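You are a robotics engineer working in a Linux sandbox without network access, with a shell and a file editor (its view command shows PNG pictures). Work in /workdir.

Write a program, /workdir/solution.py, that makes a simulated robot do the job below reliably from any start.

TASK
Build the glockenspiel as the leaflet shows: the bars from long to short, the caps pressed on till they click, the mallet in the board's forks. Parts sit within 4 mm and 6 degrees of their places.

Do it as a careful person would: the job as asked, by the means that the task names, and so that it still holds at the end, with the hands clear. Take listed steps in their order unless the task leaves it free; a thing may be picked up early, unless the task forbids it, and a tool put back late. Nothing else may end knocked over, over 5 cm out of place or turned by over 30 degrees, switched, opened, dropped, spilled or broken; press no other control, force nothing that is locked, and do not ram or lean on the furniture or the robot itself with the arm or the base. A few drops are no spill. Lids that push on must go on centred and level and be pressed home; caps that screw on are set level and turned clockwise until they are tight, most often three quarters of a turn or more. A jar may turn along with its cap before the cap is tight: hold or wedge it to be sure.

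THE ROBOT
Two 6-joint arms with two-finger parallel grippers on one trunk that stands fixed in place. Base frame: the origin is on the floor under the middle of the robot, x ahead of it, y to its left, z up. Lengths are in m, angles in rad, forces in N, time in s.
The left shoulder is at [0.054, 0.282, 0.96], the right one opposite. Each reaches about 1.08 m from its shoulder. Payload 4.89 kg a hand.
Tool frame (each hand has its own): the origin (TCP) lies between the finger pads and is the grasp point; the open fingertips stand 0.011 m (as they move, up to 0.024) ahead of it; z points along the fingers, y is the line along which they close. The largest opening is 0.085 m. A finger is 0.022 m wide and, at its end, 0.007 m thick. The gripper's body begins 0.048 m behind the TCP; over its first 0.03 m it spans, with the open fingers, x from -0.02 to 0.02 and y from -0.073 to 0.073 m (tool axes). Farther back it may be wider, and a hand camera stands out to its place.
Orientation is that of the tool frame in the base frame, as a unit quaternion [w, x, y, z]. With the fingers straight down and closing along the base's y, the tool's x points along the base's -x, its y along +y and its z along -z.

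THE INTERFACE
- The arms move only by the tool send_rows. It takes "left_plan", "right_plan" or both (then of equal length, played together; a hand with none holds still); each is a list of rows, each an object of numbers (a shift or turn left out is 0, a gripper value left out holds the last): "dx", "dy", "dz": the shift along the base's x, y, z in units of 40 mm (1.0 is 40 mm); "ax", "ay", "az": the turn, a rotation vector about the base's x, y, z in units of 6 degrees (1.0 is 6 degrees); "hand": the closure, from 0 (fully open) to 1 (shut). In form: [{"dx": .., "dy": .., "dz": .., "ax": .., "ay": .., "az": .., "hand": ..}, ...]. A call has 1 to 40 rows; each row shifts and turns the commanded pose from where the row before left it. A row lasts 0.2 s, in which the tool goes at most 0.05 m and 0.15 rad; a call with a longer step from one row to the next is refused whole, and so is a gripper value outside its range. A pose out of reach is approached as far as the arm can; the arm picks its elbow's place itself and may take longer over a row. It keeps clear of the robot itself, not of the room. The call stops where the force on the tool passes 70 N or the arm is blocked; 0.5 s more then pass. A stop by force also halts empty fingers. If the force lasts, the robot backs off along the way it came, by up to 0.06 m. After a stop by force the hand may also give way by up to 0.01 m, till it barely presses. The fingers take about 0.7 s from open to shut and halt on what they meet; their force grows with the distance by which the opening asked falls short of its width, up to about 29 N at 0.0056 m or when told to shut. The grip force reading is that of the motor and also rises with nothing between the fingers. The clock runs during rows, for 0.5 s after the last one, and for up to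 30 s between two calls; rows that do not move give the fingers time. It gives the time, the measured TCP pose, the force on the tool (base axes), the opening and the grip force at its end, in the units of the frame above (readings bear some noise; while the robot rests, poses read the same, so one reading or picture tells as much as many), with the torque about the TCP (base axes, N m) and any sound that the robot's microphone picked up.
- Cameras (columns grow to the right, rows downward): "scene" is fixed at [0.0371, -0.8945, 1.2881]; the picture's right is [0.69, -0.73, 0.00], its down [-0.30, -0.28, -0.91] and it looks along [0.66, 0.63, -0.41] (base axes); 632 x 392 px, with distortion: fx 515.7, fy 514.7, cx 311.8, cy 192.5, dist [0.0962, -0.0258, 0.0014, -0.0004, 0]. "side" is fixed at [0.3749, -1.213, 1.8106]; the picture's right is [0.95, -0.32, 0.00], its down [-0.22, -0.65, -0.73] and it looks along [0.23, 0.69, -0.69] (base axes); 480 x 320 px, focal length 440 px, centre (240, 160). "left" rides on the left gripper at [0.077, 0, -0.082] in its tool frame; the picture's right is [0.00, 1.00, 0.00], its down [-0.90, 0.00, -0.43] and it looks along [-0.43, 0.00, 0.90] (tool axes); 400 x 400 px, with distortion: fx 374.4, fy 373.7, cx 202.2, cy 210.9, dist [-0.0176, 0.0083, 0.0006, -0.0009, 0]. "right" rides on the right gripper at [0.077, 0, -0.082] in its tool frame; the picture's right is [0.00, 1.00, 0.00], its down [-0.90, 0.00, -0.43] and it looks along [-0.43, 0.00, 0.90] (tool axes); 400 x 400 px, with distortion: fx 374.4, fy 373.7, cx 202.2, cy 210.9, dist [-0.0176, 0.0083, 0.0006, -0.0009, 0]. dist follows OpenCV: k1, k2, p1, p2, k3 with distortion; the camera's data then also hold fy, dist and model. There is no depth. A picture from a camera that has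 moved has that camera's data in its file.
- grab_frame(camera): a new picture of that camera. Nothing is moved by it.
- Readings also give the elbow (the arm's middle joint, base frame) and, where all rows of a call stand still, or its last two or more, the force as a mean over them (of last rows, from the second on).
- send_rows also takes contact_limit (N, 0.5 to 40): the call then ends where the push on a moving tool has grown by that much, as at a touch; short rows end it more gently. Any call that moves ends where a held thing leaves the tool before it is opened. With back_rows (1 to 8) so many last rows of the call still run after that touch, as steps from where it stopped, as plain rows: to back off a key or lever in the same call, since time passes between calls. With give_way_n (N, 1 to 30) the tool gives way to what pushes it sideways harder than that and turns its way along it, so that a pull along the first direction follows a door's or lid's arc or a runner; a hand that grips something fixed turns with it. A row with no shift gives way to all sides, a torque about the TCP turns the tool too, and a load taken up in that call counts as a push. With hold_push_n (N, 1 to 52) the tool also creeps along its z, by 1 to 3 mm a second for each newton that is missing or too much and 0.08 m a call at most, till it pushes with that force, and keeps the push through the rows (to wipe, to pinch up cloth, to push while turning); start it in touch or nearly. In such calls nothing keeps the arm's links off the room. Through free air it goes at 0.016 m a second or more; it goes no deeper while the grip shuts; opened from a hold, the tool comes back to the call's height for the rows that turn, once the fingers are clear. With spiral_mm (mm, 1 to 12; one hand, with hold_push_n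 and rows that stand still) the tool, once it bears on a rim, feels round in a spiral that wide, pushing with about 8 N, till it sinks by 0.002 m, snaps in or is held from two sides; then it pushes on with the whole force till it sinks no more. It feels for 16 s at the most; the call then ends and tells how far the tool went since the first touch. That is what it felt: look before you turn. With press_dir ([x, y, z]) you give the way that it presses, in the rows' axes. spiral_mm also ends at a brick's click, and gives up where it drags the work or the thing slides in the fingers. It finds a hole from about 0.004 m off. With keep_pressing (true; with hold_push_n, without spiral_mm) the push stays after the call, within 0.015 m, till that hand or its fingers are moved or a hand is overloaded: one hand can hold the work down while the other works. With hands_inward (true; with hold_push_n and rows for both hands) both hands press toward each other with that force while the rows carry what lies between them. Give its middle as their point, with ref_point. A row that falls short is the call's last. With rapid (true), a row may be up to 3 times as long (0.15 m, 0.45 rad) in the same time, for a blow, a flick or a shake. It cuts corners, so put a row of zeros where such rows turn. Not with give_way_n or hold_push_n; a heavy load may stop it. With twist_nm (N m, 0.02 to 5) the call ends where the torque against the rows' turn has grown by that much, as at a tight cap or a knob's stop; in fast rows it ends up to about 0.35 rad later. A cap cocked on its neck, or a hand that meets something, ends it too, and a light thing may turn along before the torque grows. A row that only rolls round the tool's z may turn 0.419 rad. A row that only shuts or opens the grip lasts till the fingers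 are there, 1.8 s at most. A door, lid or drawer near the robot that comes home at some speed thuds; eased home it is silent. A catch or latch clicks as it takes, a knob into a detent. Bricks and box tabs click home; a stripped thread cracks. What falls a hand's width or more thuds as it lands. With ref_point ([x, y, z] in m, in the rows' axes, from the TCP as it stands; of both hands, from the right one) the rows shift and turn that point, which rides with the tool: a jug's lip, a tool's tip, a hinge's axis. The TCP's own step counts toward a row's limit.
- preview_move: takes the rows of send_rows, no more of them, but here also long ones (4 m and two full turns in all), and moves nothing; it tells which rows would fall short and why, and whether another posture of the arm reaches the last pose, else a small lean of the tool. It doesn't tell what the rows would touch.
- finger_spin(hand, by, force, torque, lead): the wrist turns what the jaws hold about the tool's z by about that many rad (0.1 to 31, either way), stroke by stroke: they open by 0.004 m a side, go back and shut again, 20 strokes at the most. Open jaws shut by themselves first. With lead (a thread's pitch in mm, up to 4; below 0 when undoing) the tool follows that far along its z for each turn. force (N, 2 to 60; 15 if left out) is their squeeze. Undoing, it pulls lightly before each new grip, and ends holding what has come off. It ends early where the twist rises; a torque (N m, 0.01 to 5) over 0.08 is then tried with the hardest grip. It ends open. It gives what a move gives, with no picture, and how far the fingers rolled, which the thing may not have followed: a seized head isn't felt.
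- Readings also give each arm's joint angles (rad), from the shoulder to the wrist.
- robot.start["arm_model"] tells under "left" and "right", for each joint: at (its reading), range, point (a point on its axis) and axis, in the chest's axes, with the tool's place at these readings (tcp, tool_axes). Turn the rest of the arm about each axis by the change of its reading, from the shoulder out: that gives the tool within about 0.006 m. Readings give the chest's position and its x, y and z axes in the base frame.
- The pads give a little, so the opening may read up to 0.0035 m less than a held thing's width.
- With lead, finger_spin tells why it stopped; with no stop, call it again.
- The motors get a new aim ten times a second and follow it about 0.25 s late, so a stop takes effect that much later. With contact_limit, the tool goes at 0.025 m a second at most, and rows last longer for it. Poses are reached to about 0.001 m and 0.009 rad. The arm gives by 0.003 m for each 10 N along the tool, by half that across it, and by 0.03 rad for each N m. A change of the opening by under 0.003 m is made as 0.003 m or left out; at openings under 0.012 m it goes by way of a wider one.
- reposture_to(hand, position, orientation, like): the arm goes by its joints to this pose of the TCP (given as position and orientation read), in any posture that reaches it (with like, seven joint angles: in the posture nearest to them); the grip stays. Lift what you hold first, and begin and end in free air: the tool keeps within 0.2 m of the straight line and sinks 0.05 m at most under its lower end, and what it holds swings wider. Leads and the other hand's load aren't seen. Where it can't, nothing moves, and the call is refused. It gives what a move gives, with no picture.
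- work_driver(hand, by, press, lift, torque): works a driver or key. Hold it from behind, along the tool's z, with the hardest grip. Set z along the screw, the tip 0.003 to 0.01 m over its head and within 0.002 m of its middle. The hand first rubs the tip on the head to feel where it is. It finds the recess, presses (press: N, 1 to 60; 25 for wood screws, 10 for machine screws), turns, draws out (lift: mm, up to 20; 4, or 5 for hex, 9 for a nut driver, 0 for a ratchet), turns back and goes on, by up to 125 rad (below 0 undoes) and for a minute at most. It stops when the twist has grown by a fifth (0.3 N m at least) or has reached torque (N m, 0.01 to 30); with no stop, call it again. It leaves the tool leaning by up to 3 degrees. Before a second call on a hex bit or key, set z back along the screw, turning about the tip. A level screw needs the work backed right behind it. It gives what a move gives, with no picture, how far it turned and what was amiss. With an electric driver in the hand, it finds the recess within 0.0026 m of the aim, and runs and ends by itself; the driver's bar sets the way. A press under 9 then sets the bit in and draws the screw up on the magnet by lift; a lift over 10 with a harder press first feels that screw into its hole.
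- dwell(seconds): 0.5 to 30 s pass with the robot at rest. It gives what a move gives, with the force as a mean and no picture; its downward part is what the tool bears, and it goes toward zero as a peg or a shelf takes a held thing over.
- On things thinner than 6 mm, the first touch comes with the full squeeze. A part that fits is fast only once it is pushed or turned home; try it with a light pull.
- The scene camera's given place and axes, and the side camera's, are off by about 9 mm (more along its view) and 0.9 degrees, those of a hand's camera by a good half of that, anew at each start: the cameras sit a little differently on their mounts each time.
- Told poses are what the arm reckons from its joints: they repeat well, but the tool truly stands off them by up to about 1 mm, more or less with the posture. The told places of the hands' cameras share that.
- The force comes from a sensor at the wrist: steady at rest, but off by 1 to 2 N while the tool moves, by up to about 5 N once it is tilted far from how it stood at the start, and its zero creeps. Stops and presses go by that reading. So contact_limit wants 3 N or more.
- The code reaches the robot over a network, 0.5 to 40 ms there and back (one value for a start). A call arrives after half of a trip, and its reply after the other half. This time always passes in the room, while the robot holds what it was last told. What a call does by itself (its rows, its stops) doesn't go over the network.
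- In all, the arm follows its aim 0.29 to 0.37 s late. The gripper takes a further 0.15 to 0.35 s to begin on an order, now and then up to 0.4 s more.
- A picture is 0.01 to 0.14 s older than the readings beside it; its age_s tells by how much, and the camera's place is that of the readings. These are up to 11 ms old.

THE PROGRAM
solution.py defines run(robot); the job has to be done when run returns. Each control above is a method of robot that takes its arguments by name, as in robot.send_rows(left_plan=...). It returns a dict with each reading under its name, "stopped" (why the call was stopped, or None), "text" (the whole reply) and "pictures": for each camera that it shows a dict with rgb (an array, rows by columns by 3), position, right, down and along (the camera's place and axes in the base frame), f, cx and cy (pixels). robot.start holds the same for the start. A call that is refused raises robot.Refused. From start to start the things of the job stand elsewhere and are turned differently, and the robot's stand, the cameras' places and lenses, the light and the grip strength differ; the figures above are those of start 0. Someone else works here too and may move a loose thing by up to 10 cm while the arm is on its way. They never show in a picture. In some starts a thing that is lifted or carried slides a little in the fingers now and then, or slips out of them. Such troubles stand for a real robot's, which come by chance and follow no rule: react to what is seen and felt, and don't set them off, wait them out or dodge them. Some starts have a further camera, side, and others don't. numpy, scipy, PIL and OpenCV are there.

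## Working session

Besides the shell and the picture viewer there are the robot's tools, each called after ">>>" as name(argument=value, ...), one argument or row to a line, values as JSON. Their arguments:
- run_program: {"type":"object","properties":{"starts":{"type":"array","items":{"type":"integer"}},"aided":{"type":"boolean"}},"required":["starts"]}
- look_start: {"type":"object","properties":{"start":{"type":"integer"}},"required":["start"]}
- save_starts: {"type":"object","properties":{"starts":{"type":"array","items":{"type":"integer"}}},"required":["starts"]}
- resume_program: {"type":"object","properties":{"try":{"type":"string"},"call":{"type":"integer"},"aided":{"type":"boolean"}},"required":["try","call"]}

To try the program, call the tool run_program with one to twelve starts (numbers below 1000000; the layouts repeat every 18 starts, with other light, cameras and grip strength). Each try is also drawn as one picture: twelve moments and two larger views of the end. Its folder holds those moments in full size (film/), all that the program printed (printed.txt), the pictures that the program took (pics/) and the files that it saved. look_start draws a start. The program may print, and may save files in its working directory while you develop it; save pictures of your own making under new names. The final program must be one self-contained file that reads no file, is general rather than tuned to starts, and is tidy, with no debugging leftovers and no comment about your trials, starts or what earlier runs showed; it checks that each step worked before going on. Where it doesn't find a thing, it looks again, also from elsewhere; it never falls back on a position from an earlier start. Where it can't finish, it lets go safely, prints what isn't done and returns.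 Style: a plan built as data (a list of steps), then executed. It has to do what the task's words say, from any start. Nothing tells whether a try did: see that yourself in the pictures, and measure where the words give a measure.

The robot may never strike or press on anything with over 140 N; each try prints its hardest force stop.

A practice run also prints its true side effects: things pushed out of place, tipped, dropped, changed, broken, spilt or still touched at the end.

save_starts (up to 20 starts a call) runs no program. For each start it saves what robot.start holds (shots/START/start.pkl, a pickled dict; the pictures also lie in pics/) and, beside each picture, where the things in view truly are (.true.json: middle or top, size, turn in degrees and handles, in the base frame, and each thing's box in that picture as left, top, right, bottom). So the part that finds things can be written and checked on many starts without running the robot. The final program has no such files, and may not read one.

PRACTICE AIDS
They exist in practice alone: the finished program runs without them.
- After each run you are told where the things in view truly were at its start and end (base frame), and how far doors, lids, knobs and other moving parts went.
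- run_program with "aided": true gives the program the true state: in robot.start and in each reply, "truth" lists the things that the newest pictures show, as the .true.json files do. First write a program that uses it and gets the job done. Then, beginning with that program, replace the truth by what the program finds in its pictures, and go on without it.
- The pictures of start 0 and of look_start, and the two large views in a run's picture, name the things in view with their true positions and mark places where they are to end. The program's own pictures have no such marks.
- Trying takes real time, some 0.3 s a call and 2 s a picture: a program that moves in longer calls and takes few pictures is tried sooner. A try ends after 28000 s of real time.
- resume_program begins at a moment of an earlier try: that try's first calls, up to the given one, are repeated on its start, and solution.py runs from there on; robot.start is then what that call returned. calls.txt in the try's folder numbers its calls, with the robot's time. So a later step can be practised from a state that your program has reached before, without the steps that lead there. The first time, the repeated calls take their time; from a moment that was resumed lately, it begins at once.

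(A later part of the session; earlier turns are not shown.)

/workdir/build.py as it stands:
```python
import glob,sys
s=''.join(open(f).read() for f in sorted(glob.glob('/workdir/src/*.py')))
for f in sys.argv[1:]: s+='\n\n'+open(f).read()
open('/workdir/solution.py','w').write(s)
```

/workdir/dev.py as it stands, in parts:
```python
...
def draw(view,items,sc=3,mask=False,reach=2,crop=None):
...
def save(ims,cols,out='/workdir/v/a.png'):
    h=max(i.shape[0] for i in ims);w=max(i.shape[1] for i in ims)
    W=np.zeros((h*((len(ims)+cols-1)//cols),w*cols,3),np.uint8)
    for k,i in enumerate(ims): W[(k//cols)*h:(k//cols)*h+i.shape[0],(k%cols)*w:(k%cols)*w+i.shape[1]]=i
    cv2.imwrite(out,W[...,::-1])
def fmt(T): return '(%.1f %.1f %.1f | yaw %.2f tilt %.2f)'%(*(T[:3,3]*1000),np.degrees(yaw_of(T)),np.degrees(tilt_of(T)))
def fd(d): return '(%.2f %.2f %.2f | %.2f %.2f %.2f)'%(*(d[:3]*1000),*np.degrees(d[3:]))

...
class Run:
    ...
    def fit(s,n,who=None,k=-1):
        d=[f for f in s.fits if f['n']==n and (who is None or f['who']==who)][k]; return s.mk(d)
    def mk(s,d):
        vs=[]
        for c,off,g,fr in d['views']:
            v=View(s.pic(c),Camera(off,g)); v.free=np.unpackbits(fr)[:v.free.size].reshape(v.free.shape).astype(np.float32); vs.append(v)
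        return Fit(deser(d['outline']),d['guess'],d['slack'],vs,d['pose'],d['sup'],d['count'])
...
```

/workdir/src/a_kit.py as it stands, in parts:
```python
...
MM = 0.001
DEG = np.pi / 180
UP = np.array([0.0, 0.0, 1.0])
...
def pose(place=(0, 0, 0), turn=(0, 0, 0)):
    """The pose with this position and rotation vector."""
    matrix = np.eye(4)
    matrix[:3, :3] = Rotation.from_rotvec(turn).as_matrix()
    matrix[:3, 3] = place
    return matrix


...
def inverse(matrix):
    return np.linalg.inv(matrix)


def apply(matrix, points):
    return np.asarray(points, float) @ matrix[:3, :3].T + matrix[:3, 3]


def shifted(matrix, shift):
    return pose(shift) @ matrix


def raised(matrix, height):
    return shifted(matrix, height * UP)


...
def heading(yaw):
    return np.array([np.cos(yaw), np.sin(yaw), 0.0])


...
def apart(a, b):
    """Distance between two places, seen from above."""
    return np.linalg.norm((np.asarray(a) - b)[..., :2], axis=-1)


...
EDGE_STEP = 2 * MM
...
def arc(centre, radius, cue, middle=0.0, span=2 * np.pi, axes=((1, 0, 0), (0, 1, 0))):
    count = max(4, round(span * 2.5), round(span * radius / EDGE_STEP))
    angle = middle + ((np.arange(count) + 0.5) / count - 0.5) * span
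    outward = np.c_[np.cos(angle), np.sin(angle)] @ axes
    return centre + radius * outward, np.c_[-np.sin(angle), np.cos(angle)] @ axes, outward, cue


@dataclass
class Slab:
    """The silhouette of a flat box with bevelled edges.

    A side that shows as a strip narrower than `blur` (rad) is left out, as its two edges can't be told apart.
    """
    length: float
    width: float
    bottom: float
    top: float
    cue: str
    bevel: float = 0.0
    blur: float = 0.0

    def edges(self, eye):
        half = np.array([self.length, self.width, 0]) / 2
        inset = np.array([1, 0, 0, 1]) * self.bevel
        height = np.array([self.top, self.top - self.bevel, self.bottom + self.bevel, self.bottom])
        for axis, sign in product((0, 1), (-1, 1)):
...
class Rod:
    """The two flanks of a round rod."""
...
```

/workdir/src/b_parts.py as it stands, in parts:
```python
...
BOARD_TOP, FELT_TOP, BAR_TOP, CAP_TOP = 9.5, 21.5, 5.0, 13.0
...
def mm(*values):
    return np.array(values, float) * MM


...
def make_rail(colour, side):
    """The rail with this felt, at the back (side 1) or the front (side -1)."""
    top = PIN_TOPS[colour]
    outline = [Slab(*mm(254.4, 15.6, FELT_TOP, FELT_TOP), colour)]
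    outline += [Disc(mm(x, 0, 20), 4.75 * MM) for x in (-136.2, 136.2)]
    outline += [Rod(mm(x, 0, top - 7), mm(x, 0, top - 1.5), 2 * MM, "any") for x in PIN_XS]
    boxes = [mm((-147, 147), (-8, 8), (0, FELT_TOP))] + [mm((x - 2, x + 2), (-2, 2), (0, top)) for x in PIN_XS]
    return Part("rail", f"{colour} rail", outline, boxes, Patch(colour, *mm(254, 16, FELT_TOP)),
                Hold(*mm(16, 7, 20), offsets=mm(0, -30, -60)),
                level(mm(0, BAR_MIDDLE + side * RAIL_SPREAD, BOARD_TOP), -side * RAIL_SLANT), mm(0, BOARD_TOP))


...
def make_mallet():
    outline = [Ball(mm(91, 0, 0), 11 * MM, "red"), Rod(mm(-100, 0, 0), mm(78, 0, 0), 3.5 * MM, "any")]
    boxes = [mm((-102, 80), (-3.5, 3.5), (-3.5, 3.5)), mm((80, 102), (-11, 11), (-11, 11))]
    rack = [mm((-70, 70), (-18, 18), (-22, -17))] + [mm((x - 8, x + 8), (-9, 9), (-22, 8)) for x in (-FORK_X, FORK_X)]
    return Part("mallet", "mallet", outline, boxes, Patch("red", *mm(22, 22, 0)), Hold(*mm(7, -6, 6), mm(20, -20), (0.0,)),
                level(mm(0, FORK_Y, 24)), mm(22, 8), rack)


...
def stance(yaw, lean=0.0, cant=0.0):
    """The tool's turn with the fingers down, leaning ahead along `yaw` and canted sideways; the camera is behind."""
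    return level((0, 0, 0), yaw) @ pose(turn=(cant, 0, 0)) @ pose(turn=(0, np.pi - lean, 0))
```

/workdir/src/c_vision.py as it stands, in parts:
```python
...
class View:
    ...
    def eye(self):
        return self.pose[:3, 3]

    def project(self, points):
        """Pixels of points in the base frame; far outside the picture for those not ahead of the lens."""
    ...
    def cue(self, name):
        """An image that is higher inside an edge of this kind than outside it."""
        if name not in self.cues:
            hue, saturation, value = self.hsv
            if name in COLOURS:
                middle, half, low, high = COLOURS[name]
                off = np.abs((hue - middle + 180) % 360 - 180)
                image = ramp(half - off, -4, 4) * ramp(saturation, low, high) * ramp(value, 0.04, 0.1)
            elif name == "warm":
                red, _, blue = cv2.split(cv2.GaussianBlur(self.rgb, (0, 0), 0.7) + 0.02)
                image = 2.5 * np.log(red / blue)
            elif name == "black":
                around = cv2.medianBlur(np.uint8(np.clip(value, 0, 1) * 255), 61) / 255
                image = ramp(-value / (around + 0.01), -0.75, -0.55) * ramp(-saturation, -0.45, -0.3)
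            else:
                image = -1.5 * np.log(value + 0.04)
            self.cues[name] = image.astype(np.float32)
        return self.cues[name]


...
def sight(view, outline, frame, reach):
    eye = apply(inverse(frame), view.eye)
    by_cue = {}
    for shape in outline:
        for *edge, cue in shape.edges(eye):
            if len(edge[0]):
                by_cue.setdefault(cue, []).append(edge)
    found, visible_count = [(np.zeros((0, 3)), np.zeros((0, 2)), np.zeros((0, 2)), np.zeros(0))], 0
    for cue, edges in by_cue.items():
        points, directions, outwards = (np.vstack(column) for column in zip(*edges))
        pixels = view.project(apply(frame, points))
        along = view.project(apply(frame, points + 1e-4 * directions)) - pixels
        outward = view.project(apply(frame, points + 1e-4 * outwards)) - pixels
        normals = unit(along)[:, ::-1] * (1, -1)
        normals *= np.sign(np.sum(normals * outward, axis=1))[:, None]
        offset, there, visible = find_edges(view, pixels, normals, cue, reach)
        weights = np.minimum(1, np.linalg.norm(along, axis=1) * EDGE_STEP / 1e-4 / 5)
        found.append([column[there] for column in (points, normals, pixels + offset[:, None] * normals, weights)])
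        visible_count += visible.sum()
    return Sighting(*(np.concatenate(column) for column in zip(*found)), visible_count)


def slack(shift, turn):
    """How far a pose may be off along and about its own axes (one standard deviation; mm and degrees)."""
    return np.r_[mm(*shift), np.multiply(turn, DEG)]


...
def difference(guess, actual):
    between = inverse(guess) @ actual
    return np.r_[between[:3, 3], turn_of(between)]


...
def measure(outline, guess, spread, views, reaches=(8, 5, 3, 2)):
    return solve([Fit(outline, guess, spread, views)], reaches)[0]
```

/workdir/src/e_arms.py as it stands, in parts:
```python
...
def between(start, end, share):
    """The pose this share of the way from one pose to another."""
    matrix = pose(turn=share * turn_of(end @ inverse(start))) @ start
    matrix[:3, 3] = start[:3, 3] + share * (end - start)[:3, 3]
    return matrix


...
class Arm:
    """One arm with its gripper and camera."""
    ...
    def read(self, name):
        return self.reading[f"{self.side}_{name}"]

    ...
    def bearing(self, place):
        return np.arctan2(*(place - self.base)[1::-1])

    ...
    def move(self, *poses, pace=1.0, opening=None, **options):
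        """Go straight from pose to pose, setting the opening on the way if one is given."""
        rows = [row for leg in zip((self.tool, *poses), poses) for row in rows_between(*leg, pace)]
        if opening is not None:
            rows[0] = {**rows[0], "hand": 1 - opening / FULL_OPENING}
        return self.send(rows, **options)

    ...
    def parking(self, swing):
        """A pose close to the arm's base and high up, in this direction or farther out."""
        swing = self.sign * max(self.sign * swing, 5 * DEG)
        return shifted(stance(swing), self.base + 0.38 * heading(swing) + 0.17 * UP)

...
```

View /workdir/v/a.png

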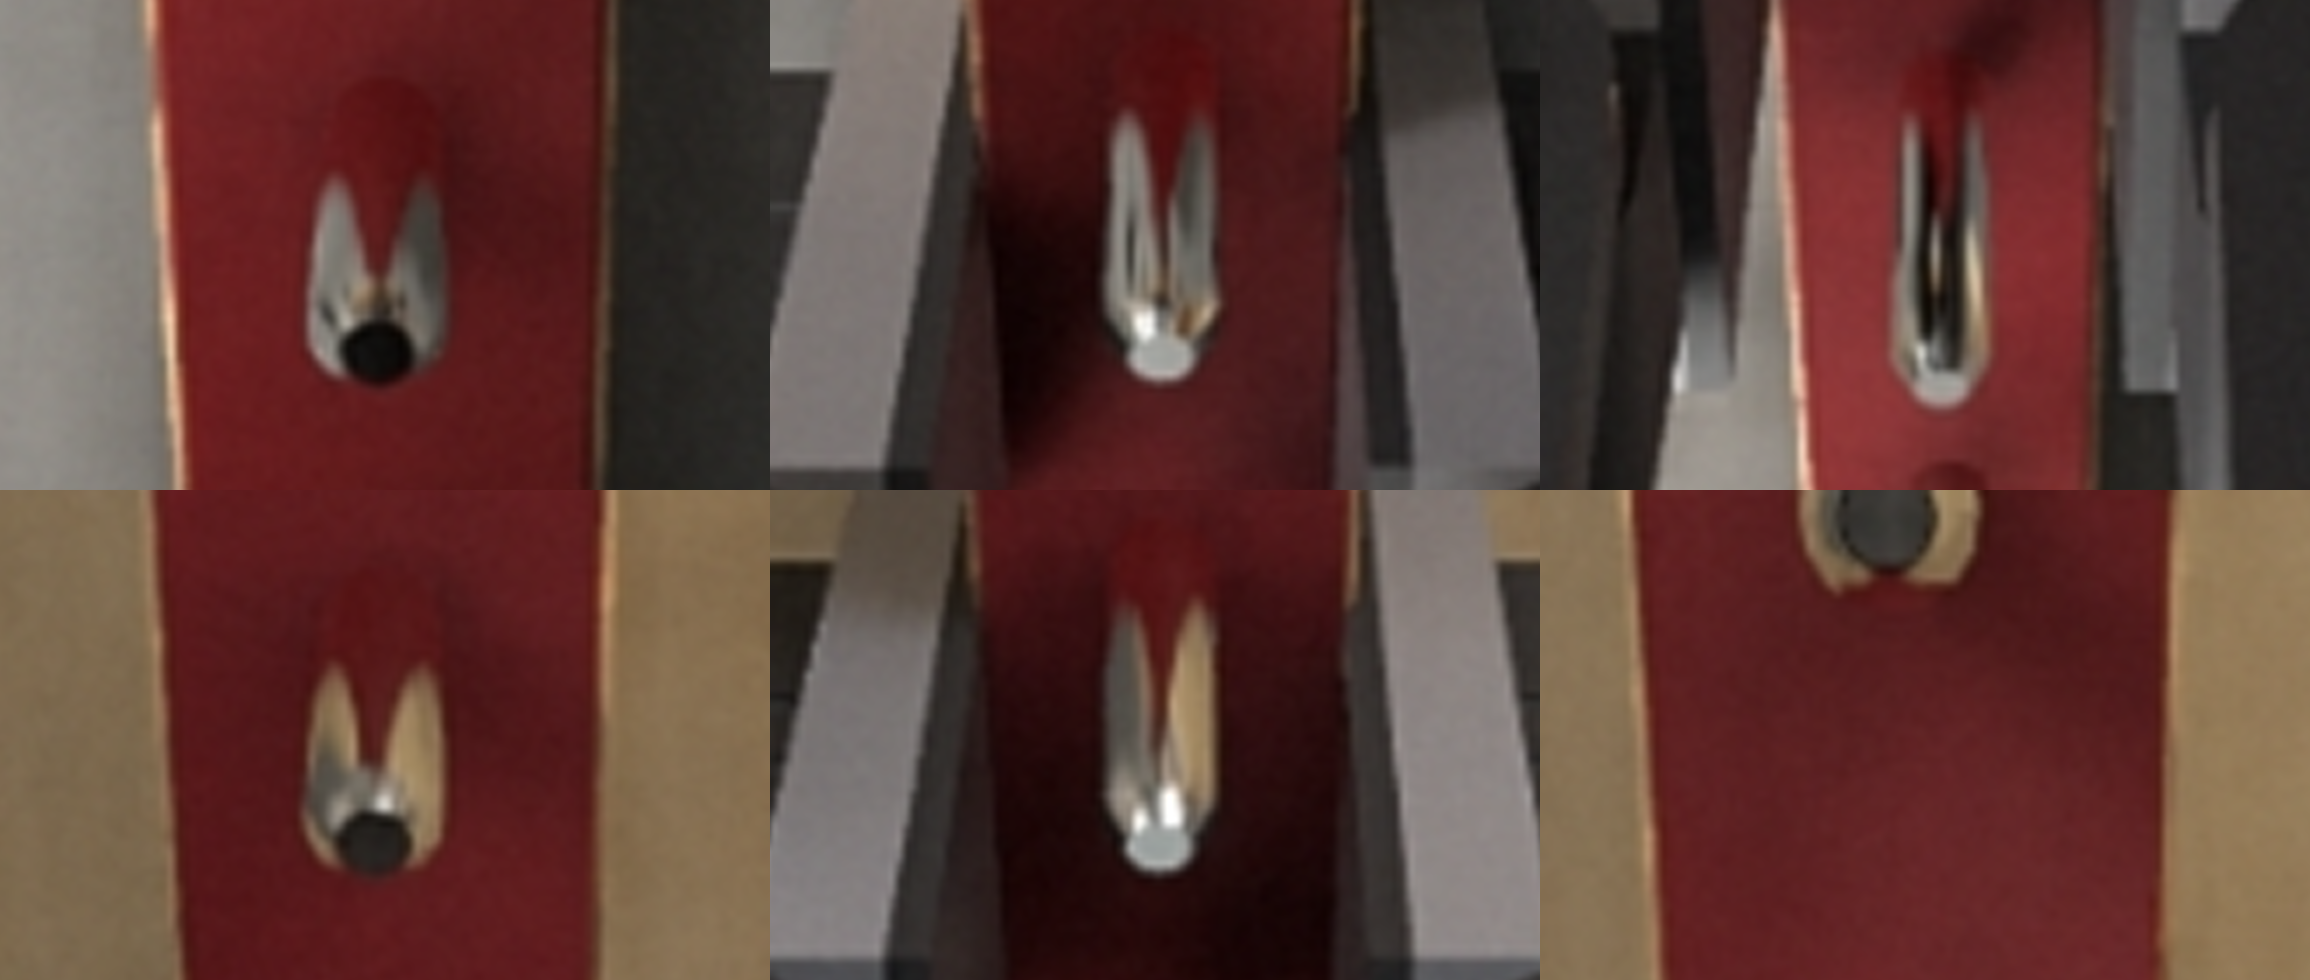

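```bash
cd /workdir && python3 - <<'EOF'
import re
s=open('src/a_kit.py').read()
s=s.replace('''@dataclass
class Drum:''','''@dataclass
class Pin:
    """The tapered top of a shiny pin. Its tip counts only where it is seen against the rail's felt."""
    tip: np.ndarray
    felt_top: float
    felt_colour: str

    def edges(self, eye):
        slope = (self.tip - eye) / max(eye[2] - self.tip[2], MM)
        on_felt = abs(slope[1]) * (self.tip[2] - self.felt_top) < 5 * MM
        cue, shoulder = "not " + self.felt_colour if on_felt else "any", self.tip - 3 * MM * UP
        yield from Rod(shoulder - 4 * MM * UP, shoulder, 2 * MM, cue).edges(eye)
        if on_felt and np.hypot(*slope[:2]) > 0.3:
            yield arc(self.tip, MM, cue, np.arctan2(slope[1], slope[0]), 90 * DEG)


@dataclass
class Drum:''')
open('src/a_kit.py','w').write(s)
s=open('src/b_parts.py').read()
s=s.replace('''Rod(mm(x, 0, top - 7), mm(x, 0, top - 1.5), 2 * MM, "any") for x''','''Pin(mm(x, 0, top), FELT_TOP * MM, colour) for x''').replace("254.4, 15.6,","254.4, 15.25,")
open('src/b_parts.py','w').write(s)
s=open('src/c_vision.py').read()
s=s.replace('''            elif name == "warm":''','''            elif name.startswith("not "):
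                image = 1 - self.cue(name[4:])
            elif name == "warm":''')
s=s.replace("weights = np.minimum(1, np.linalg.norm(along, axis=1) * EDGE_STEP / 1e-4 / 5)","weights = np.minimum(1, np.linalg.norm(along, axis=1) * EDGE_STEP / 1e-4 / 5)")
open('src/c_vision.py','w').write(s)
EOF
cat > t21.py <<'EOF'
from dev import *
R=Run('010'); P=make_rail('red',1)
f=R.fit(51,'confirm'); ft=measure(P.outline,f.guess,f.slack,f.views,(14,9,5,3,2)); print(fmt(ft.pose),ft.support,ft.count)
T=lambda n:(lambda r:pose(r['right_position'],Rotation.from_quat(np.roll(r['right_orientation'],-1)).as_rotvec()))(R.rec[n-1][2])
held=inverse(T(55))@ft.pose
for d in R.fits:
    if d['who']=='see_held':
        f=R.mk(d); g=T(d['n'])@held; o=[]
        for sh in (0,-4,4):
            ft=measure(P.outline,g@pose(mm(sh,0,0)),slack((3, 0.7, 1.5), (0.5, 3, 0.5)),f.views,(24,14,9,5,3,2)); o.append(fd(difference(g,ft.pose))+' %.2f %d'%(ft.support,ft.count))
        print(d['n'],o[0],o[1][:8],o[1][-8:],o[2][:8],o[2][-8:])
EOF
python3 t21.py
cat > d_settle.py <<'EOF'
def run(robot):
    arms=[Arm(robot,s) for s in('left','right')]; rng=np.random.default_rng(0); res={}
    for a in arms: a.move(a.parking(a.sign*0.6))
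    a=arms[1]; ends=mm((-100,0,0),(100,0,0))
    err=lambda T:apart(apply(a.tool,ends),apply(T,ends)).max()*1000
    for k in range(6):
        base=shifted(stance(rng.uniform(-2,2),rng.uniform(0,.3)),(rng.uniform(.65,.85),rng.uniform(-.3,0),0.9))
        for name,gain,wig,pace in(('n1',1,0,1),('n.6',.6,0,1),('w1',1,1,.12),('w.7',.7,1,.12),('t1',1,2,.12),('t.7',.7,2,.12),('z.7',.7,3,.12)):
            T=shifted(base,rng.normal(0,.003,3))
            a.move(shifted(T,(rng.normal(0,.02),rng.normal(0,.02),.04))@pose(turn=rng.normal(0,.05,3))); a.move(T); es=[err(T)]
            for i in range(4):
                aim=between(a.tool,T,gain); tang=heading(a.bearing(T[:3,3])+np.pi/2); rad=heading(a.bearing(T[:3,3]))
                if wig==0: a.move(aim)
                if wig==1: a.move(raised(aim,8*MM)@pose(turn=np.array([0.7,0.7,1.2])*DEG),aim,pace=pace)
                if wig==2:
                    w=shifted(aim,8*MM*UP+4*MM*tang); w[:3,:3]=Rotation.from_rotvec((1.5*UP+1*rad+1*tang)*DEG).as_matrix()@w[:3,:3]; a.move(w,aim,pace=pace)
                if wig==3: a.move(raised(aim,8*MM),aim,pace=pace)
                es.append(err(T))
            a.move(raised(a.tool,-10*MM),contact_limit=5); es.append(err(T))
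            res.setdefault(name,[]).append(es)
    for n,v in res.items(): print(n,'mean',np.mean(v,0).round(2),'max',np.max(v,0).round(2),'best',np.min(np.array(v)[:,:5],1).round(2))
EOF
python3 build.py d_settle.py
```

```text
(768.8 -327.1 720.2 | yaw 2.49 tilt 1.23) 0.9660377358490566 256Traceback (most recent call last):
  File "/workdir/t21.py", line 5, in <module>
    held=inverse(T(55))@ft.pose
                 ~^^^^
  File "/workdir/t21.py", line 4, in <lambda>
    T=lambda n:(lambda r:pose(r['right_position'],Rotation.from_quat(np.roll(r['right_orientation'],-1)).as_rotvec()))(R.rec[n-1][2])
               ~~~~~~~~~~~~~~~~~~~~~~~~~~~~~~~~~~~~~~~~~~~~~~~~~~~~~~~~~~~~~~~~~~~~~~~~~~~~~~~~~~~~~~~~~~~~~~~~~~~~~~~^^^^^^^^^^^^^^^
  File "/workdir/t21.py", line 4, in <lambda>
    T=lambda n:(lambda r:pose(r['right_position'],Rotation.from_quat(np.roll(r['right_orientation'],-1)).as_rotvec()))(R.rec[n-1][2])
                              ~^^^^^^^^^^^^^^^^^^
KeyError: 'right_position'
```

>>> run_program(
  starts=[18],
)

```text
start 18: the program ran to its end; ended at 391 s after 296 calls; force stops 0; side effects: none; picture: runs/011_start18/film.png
truly, at the start (base frame, m): glockenspiel board middle [0.827, -0.09, 0.735], turned -93.0 degrees; red felted rail middle [0.769, -0.329, 0.739], turned -178.0 degrees; green felted rail middle [0.881, -0.572, 0.736], turned -76.0 degrees; red bar middle [0.717, 0.245, 0.734], turned -98.0 degrees; orange bar middle [0.97, 0.206, 0.734], turned -90.0 degrees; yellow bar middle [0.701, 0.136, 0.734], turned -98.0 degrees; green bar middle [0.97, 0.316, 0.734], turned -90.0 degrees; teal bar middle [0.97, 0.151, 0.734], turned -90.0 degrees; blue bar middle [0.725, 0.299, 0.734], turned -98.0 degrees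; purple bar middle [0.97, 0.261, 0.734], turned -90.0 degrees; pink bar middle [0.709, 0.19, 0.734], turned -98.0 degrees; mallet middle [0.662, -0.013, 0.741], turned -96.0 degrees; pin cap middle [0.677, -0.386, 0.726], turned -179.0 degrees; pin cap middle [0.758, -0.42, 0.726], turned -43.0 degrees; pin cap middle [0.813, -0.366, 0.726], turned -170.0 degrees; pin cap middle [0.723, -0.387, 0.726], turned 35.0 degrees
truly, at the end (base frame, m): glockenspiel board middle [0.827, -0.09, 0.735], turned -93.0 degrees; red felted rail middle [0.769, -0.329, 0.739], turned -178.0 degrees; green felted rail middle [0.881, -0.572, 0.736], turned -76.0 degrees; red bar middle [0.717, 0.245, 0.734], turned -98.0 degrees; orange bar middle [0.97, 0.206, 0.734], turned -90.0 degrees; yellow bar middle [0.701, 0.136, 0.734], turned -98.0 degrees; green bar middle [0.97, 0.316, 0.734], turned -90.0 degrees; teal bar middle [0.97, 0.151, 0.734], turned -90.0 degrees; blue bar middle [0.725, 0.299, 0.734], turned -98.0 degrees; purple bar middle [0.97, 0.261, 0.734], turned -90.0 degrees; pink bar middle [0.709, 0.19, 0.734], turned -98.0 degrees; mallet middle [0.662, -0.013, 0.741], turned -96.0 degrees; pin cap middle [0.677, -0.386, 0.726], turned -179.0 degrees; pin cap middle [0.758, -0.42, 0.726], turned -43.0 degrees; pin cap middle [0.813, -0.366, 0.726], turned -170.0 degrees; pin cap middle [0.723, -0.387, 0.726], turned 35.0 degrees
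n1 mean [0.72 0.63 0.63 0.86 0.79 0.73] max [1.25 1.15 1.64 1.85 1.29 0.87] best [0.46 0.25 0.41 0.32 0.5  0.51]
n.6 mean [0.81 0.66 0.49 0.62 0.72 0.88] max [1.03 1.01 0.91 1.04 1.02 1.76] best [0.38 0.39 0.58 0.22 0.41 0.49]
w1 mean [0.66 0.62 0.75 0.65 0.58 0.62] max [1.16 1.25 1.01 0.92 1.12 0.82] best [0.25 0.18 0.58 0.53 0.41 0.5 ]
w.7 mean [0.59 0.51 0.48 0.5  0.49 0.41] max [0.87 1.12 0.79 0.94 0.74 0.72] best [0.15 0.72 0.31 0.25 0.4  0.18]
t1 mean [0.61 0.68 0.62 0.63 0.7  0.87] max [1.25 1.1  0.83 0.9  1.04 1.39] best [0.33 0.54 0.17 0.57 0.22 0.25]
t.7 mean [0.92 0.51 0.44 0.52 0.66 0.68] max [1.53 0.68 0.65 0.74 0.85 1.13] best [0.51 0.35 0.09 0.3  0.31 0.53]
z.7 mean [0.73 0.64 0.8  0.62 0.45 0.6 ] max [1.09 1.06 1.42 0.91 1.13 1.02] best [0.44 0.15 0.54 0.61 0.16 0.13]
```

```bash
cd /workdir; sed -i 's/R.rec\[n-1\]\[2\]/R.rec[n-2][2]/' t21.py && python3 t21.py
```

```text
(768.8 -327.1 720.2 | yaw 2.49 tilt 1.23) 0.9660377358490566 256
55 (0.70 1.11 -0.40 | -0.26 -0.55 0.09) 0.98 101 (0.62 1. 0.98 101 (0.83 1. 0.98 100
58 (0.99 0.64 -0.39 | -0.28 -0.27 0.18) 1.00 107 (0.90 0. 1.00 107 (1.05 0. 1.00 107
63 (1.41 0.83 -0.79 | -0.43 -0.58 0.17) 1.00 102 (1.33 0. 1.00 102 (1.48 0. 1.00 102
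65 (1.07 0.83 -0.79 | -0.46 -0.49 0.14) 1.00 101 (1.01 0. 1.00 101 (1.11 0. 1.00 101
71 (1.40 0.78 -0.78 | -0.41 -0.47 0.14) 1.00 104 (1.33 0. 1.00 104 (1.47 0. 1.00 104
77 (1.25 0.62 -0.76 | -0.39 -0.50 0.13) 1.00 108 (1.18 0. 1.00 108 (1.32 0. 1.00 108
86 (1.14 0.96 -0.34 | -0.12 -0.46 0.23) 1.00 102 (0.99 0. 1.00 102 (1.22 0. 1.00 102
93 (1.43 0.65 -0.75 | -0.26 -0.78 0.21) 0.98 105 (1.35 0. 0.98 105 (1.50 0. 0.98 105
96 (1.42 0.61 -0.60 | -0.21 -0.66 0.15) 0.98 106 (1.34 0. 0.99 107 (1.48 0. 0.98 106
102 (1.38 0.66 -0.51 | -0.20 -0.75 0.19) 0.98 106 (1.35 0. 0.99 107 (1.45 0. 0.98 106
108 (1.26 0.83 -0.48 | -0.19 -0.69 0.11) 0.98 100 (1.19 0. 0.98 100 (1.32 0. 0.98 100
117 (1.30 0.77 -0.65 | 0.04 -0.69 0.13) 0.96 103 (1.20 0. 0.97 104 (1.33 0. 0.96 103
124 (1.68 0.98 -0.74 | -0.24 -0.96 0.16) 0.98 97 (1.62 0.  0.98 97 (1.75 0.  0.98 97
130 (1.54 0.48 -0.57 | -0.16 -0.89 0.13) 0.98 105 (1.49 0. 0.98 105 (1.62 0. 0.98 105
136 (1.58 0.87 -0.65 | -0.13 -0.95 0.16) 0.98 96 (1.53 0.  0.98 96 (1.65 0.  0.98 96
142 (1.30 0.78 -0.70 | -0.14 -0.95 0.17) 0.98 97 (1.26 0.  0.98 97 (1.38 0.  0.98 97
```

```bash
cd /workdir && cat > t22.py <<'EOF'
from dev import *
R=Run('010'); ims=[]
for d in R.fits:
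    if d['name']=='mallet':
        f=R.mk(d); print(fmt(f.guess),fmt(f.pose),f.support,f.count,[v[0] for v in d['views']])
        if len(ims)<3:
          for v in f.views:
            c=v.project(f.pose[:3,3]); im=draw(v,[(make_mallet().outline,f.guess)],2.5,reach=0); x,y=np.clip(c*2.5-330,0,340).astype(int); ims.append(im[y:y+660,x:x+660])
save(ims,3)
EOF
python3 t22.py
```

```text
(664.0 -11.9 740.6 | yaw -97.00 tilt 0.00) (665.6 -13.4 744.4 | yaw -98.74 tilt 1.40) 0.591044776119403 198 [13, 36, 38]
```

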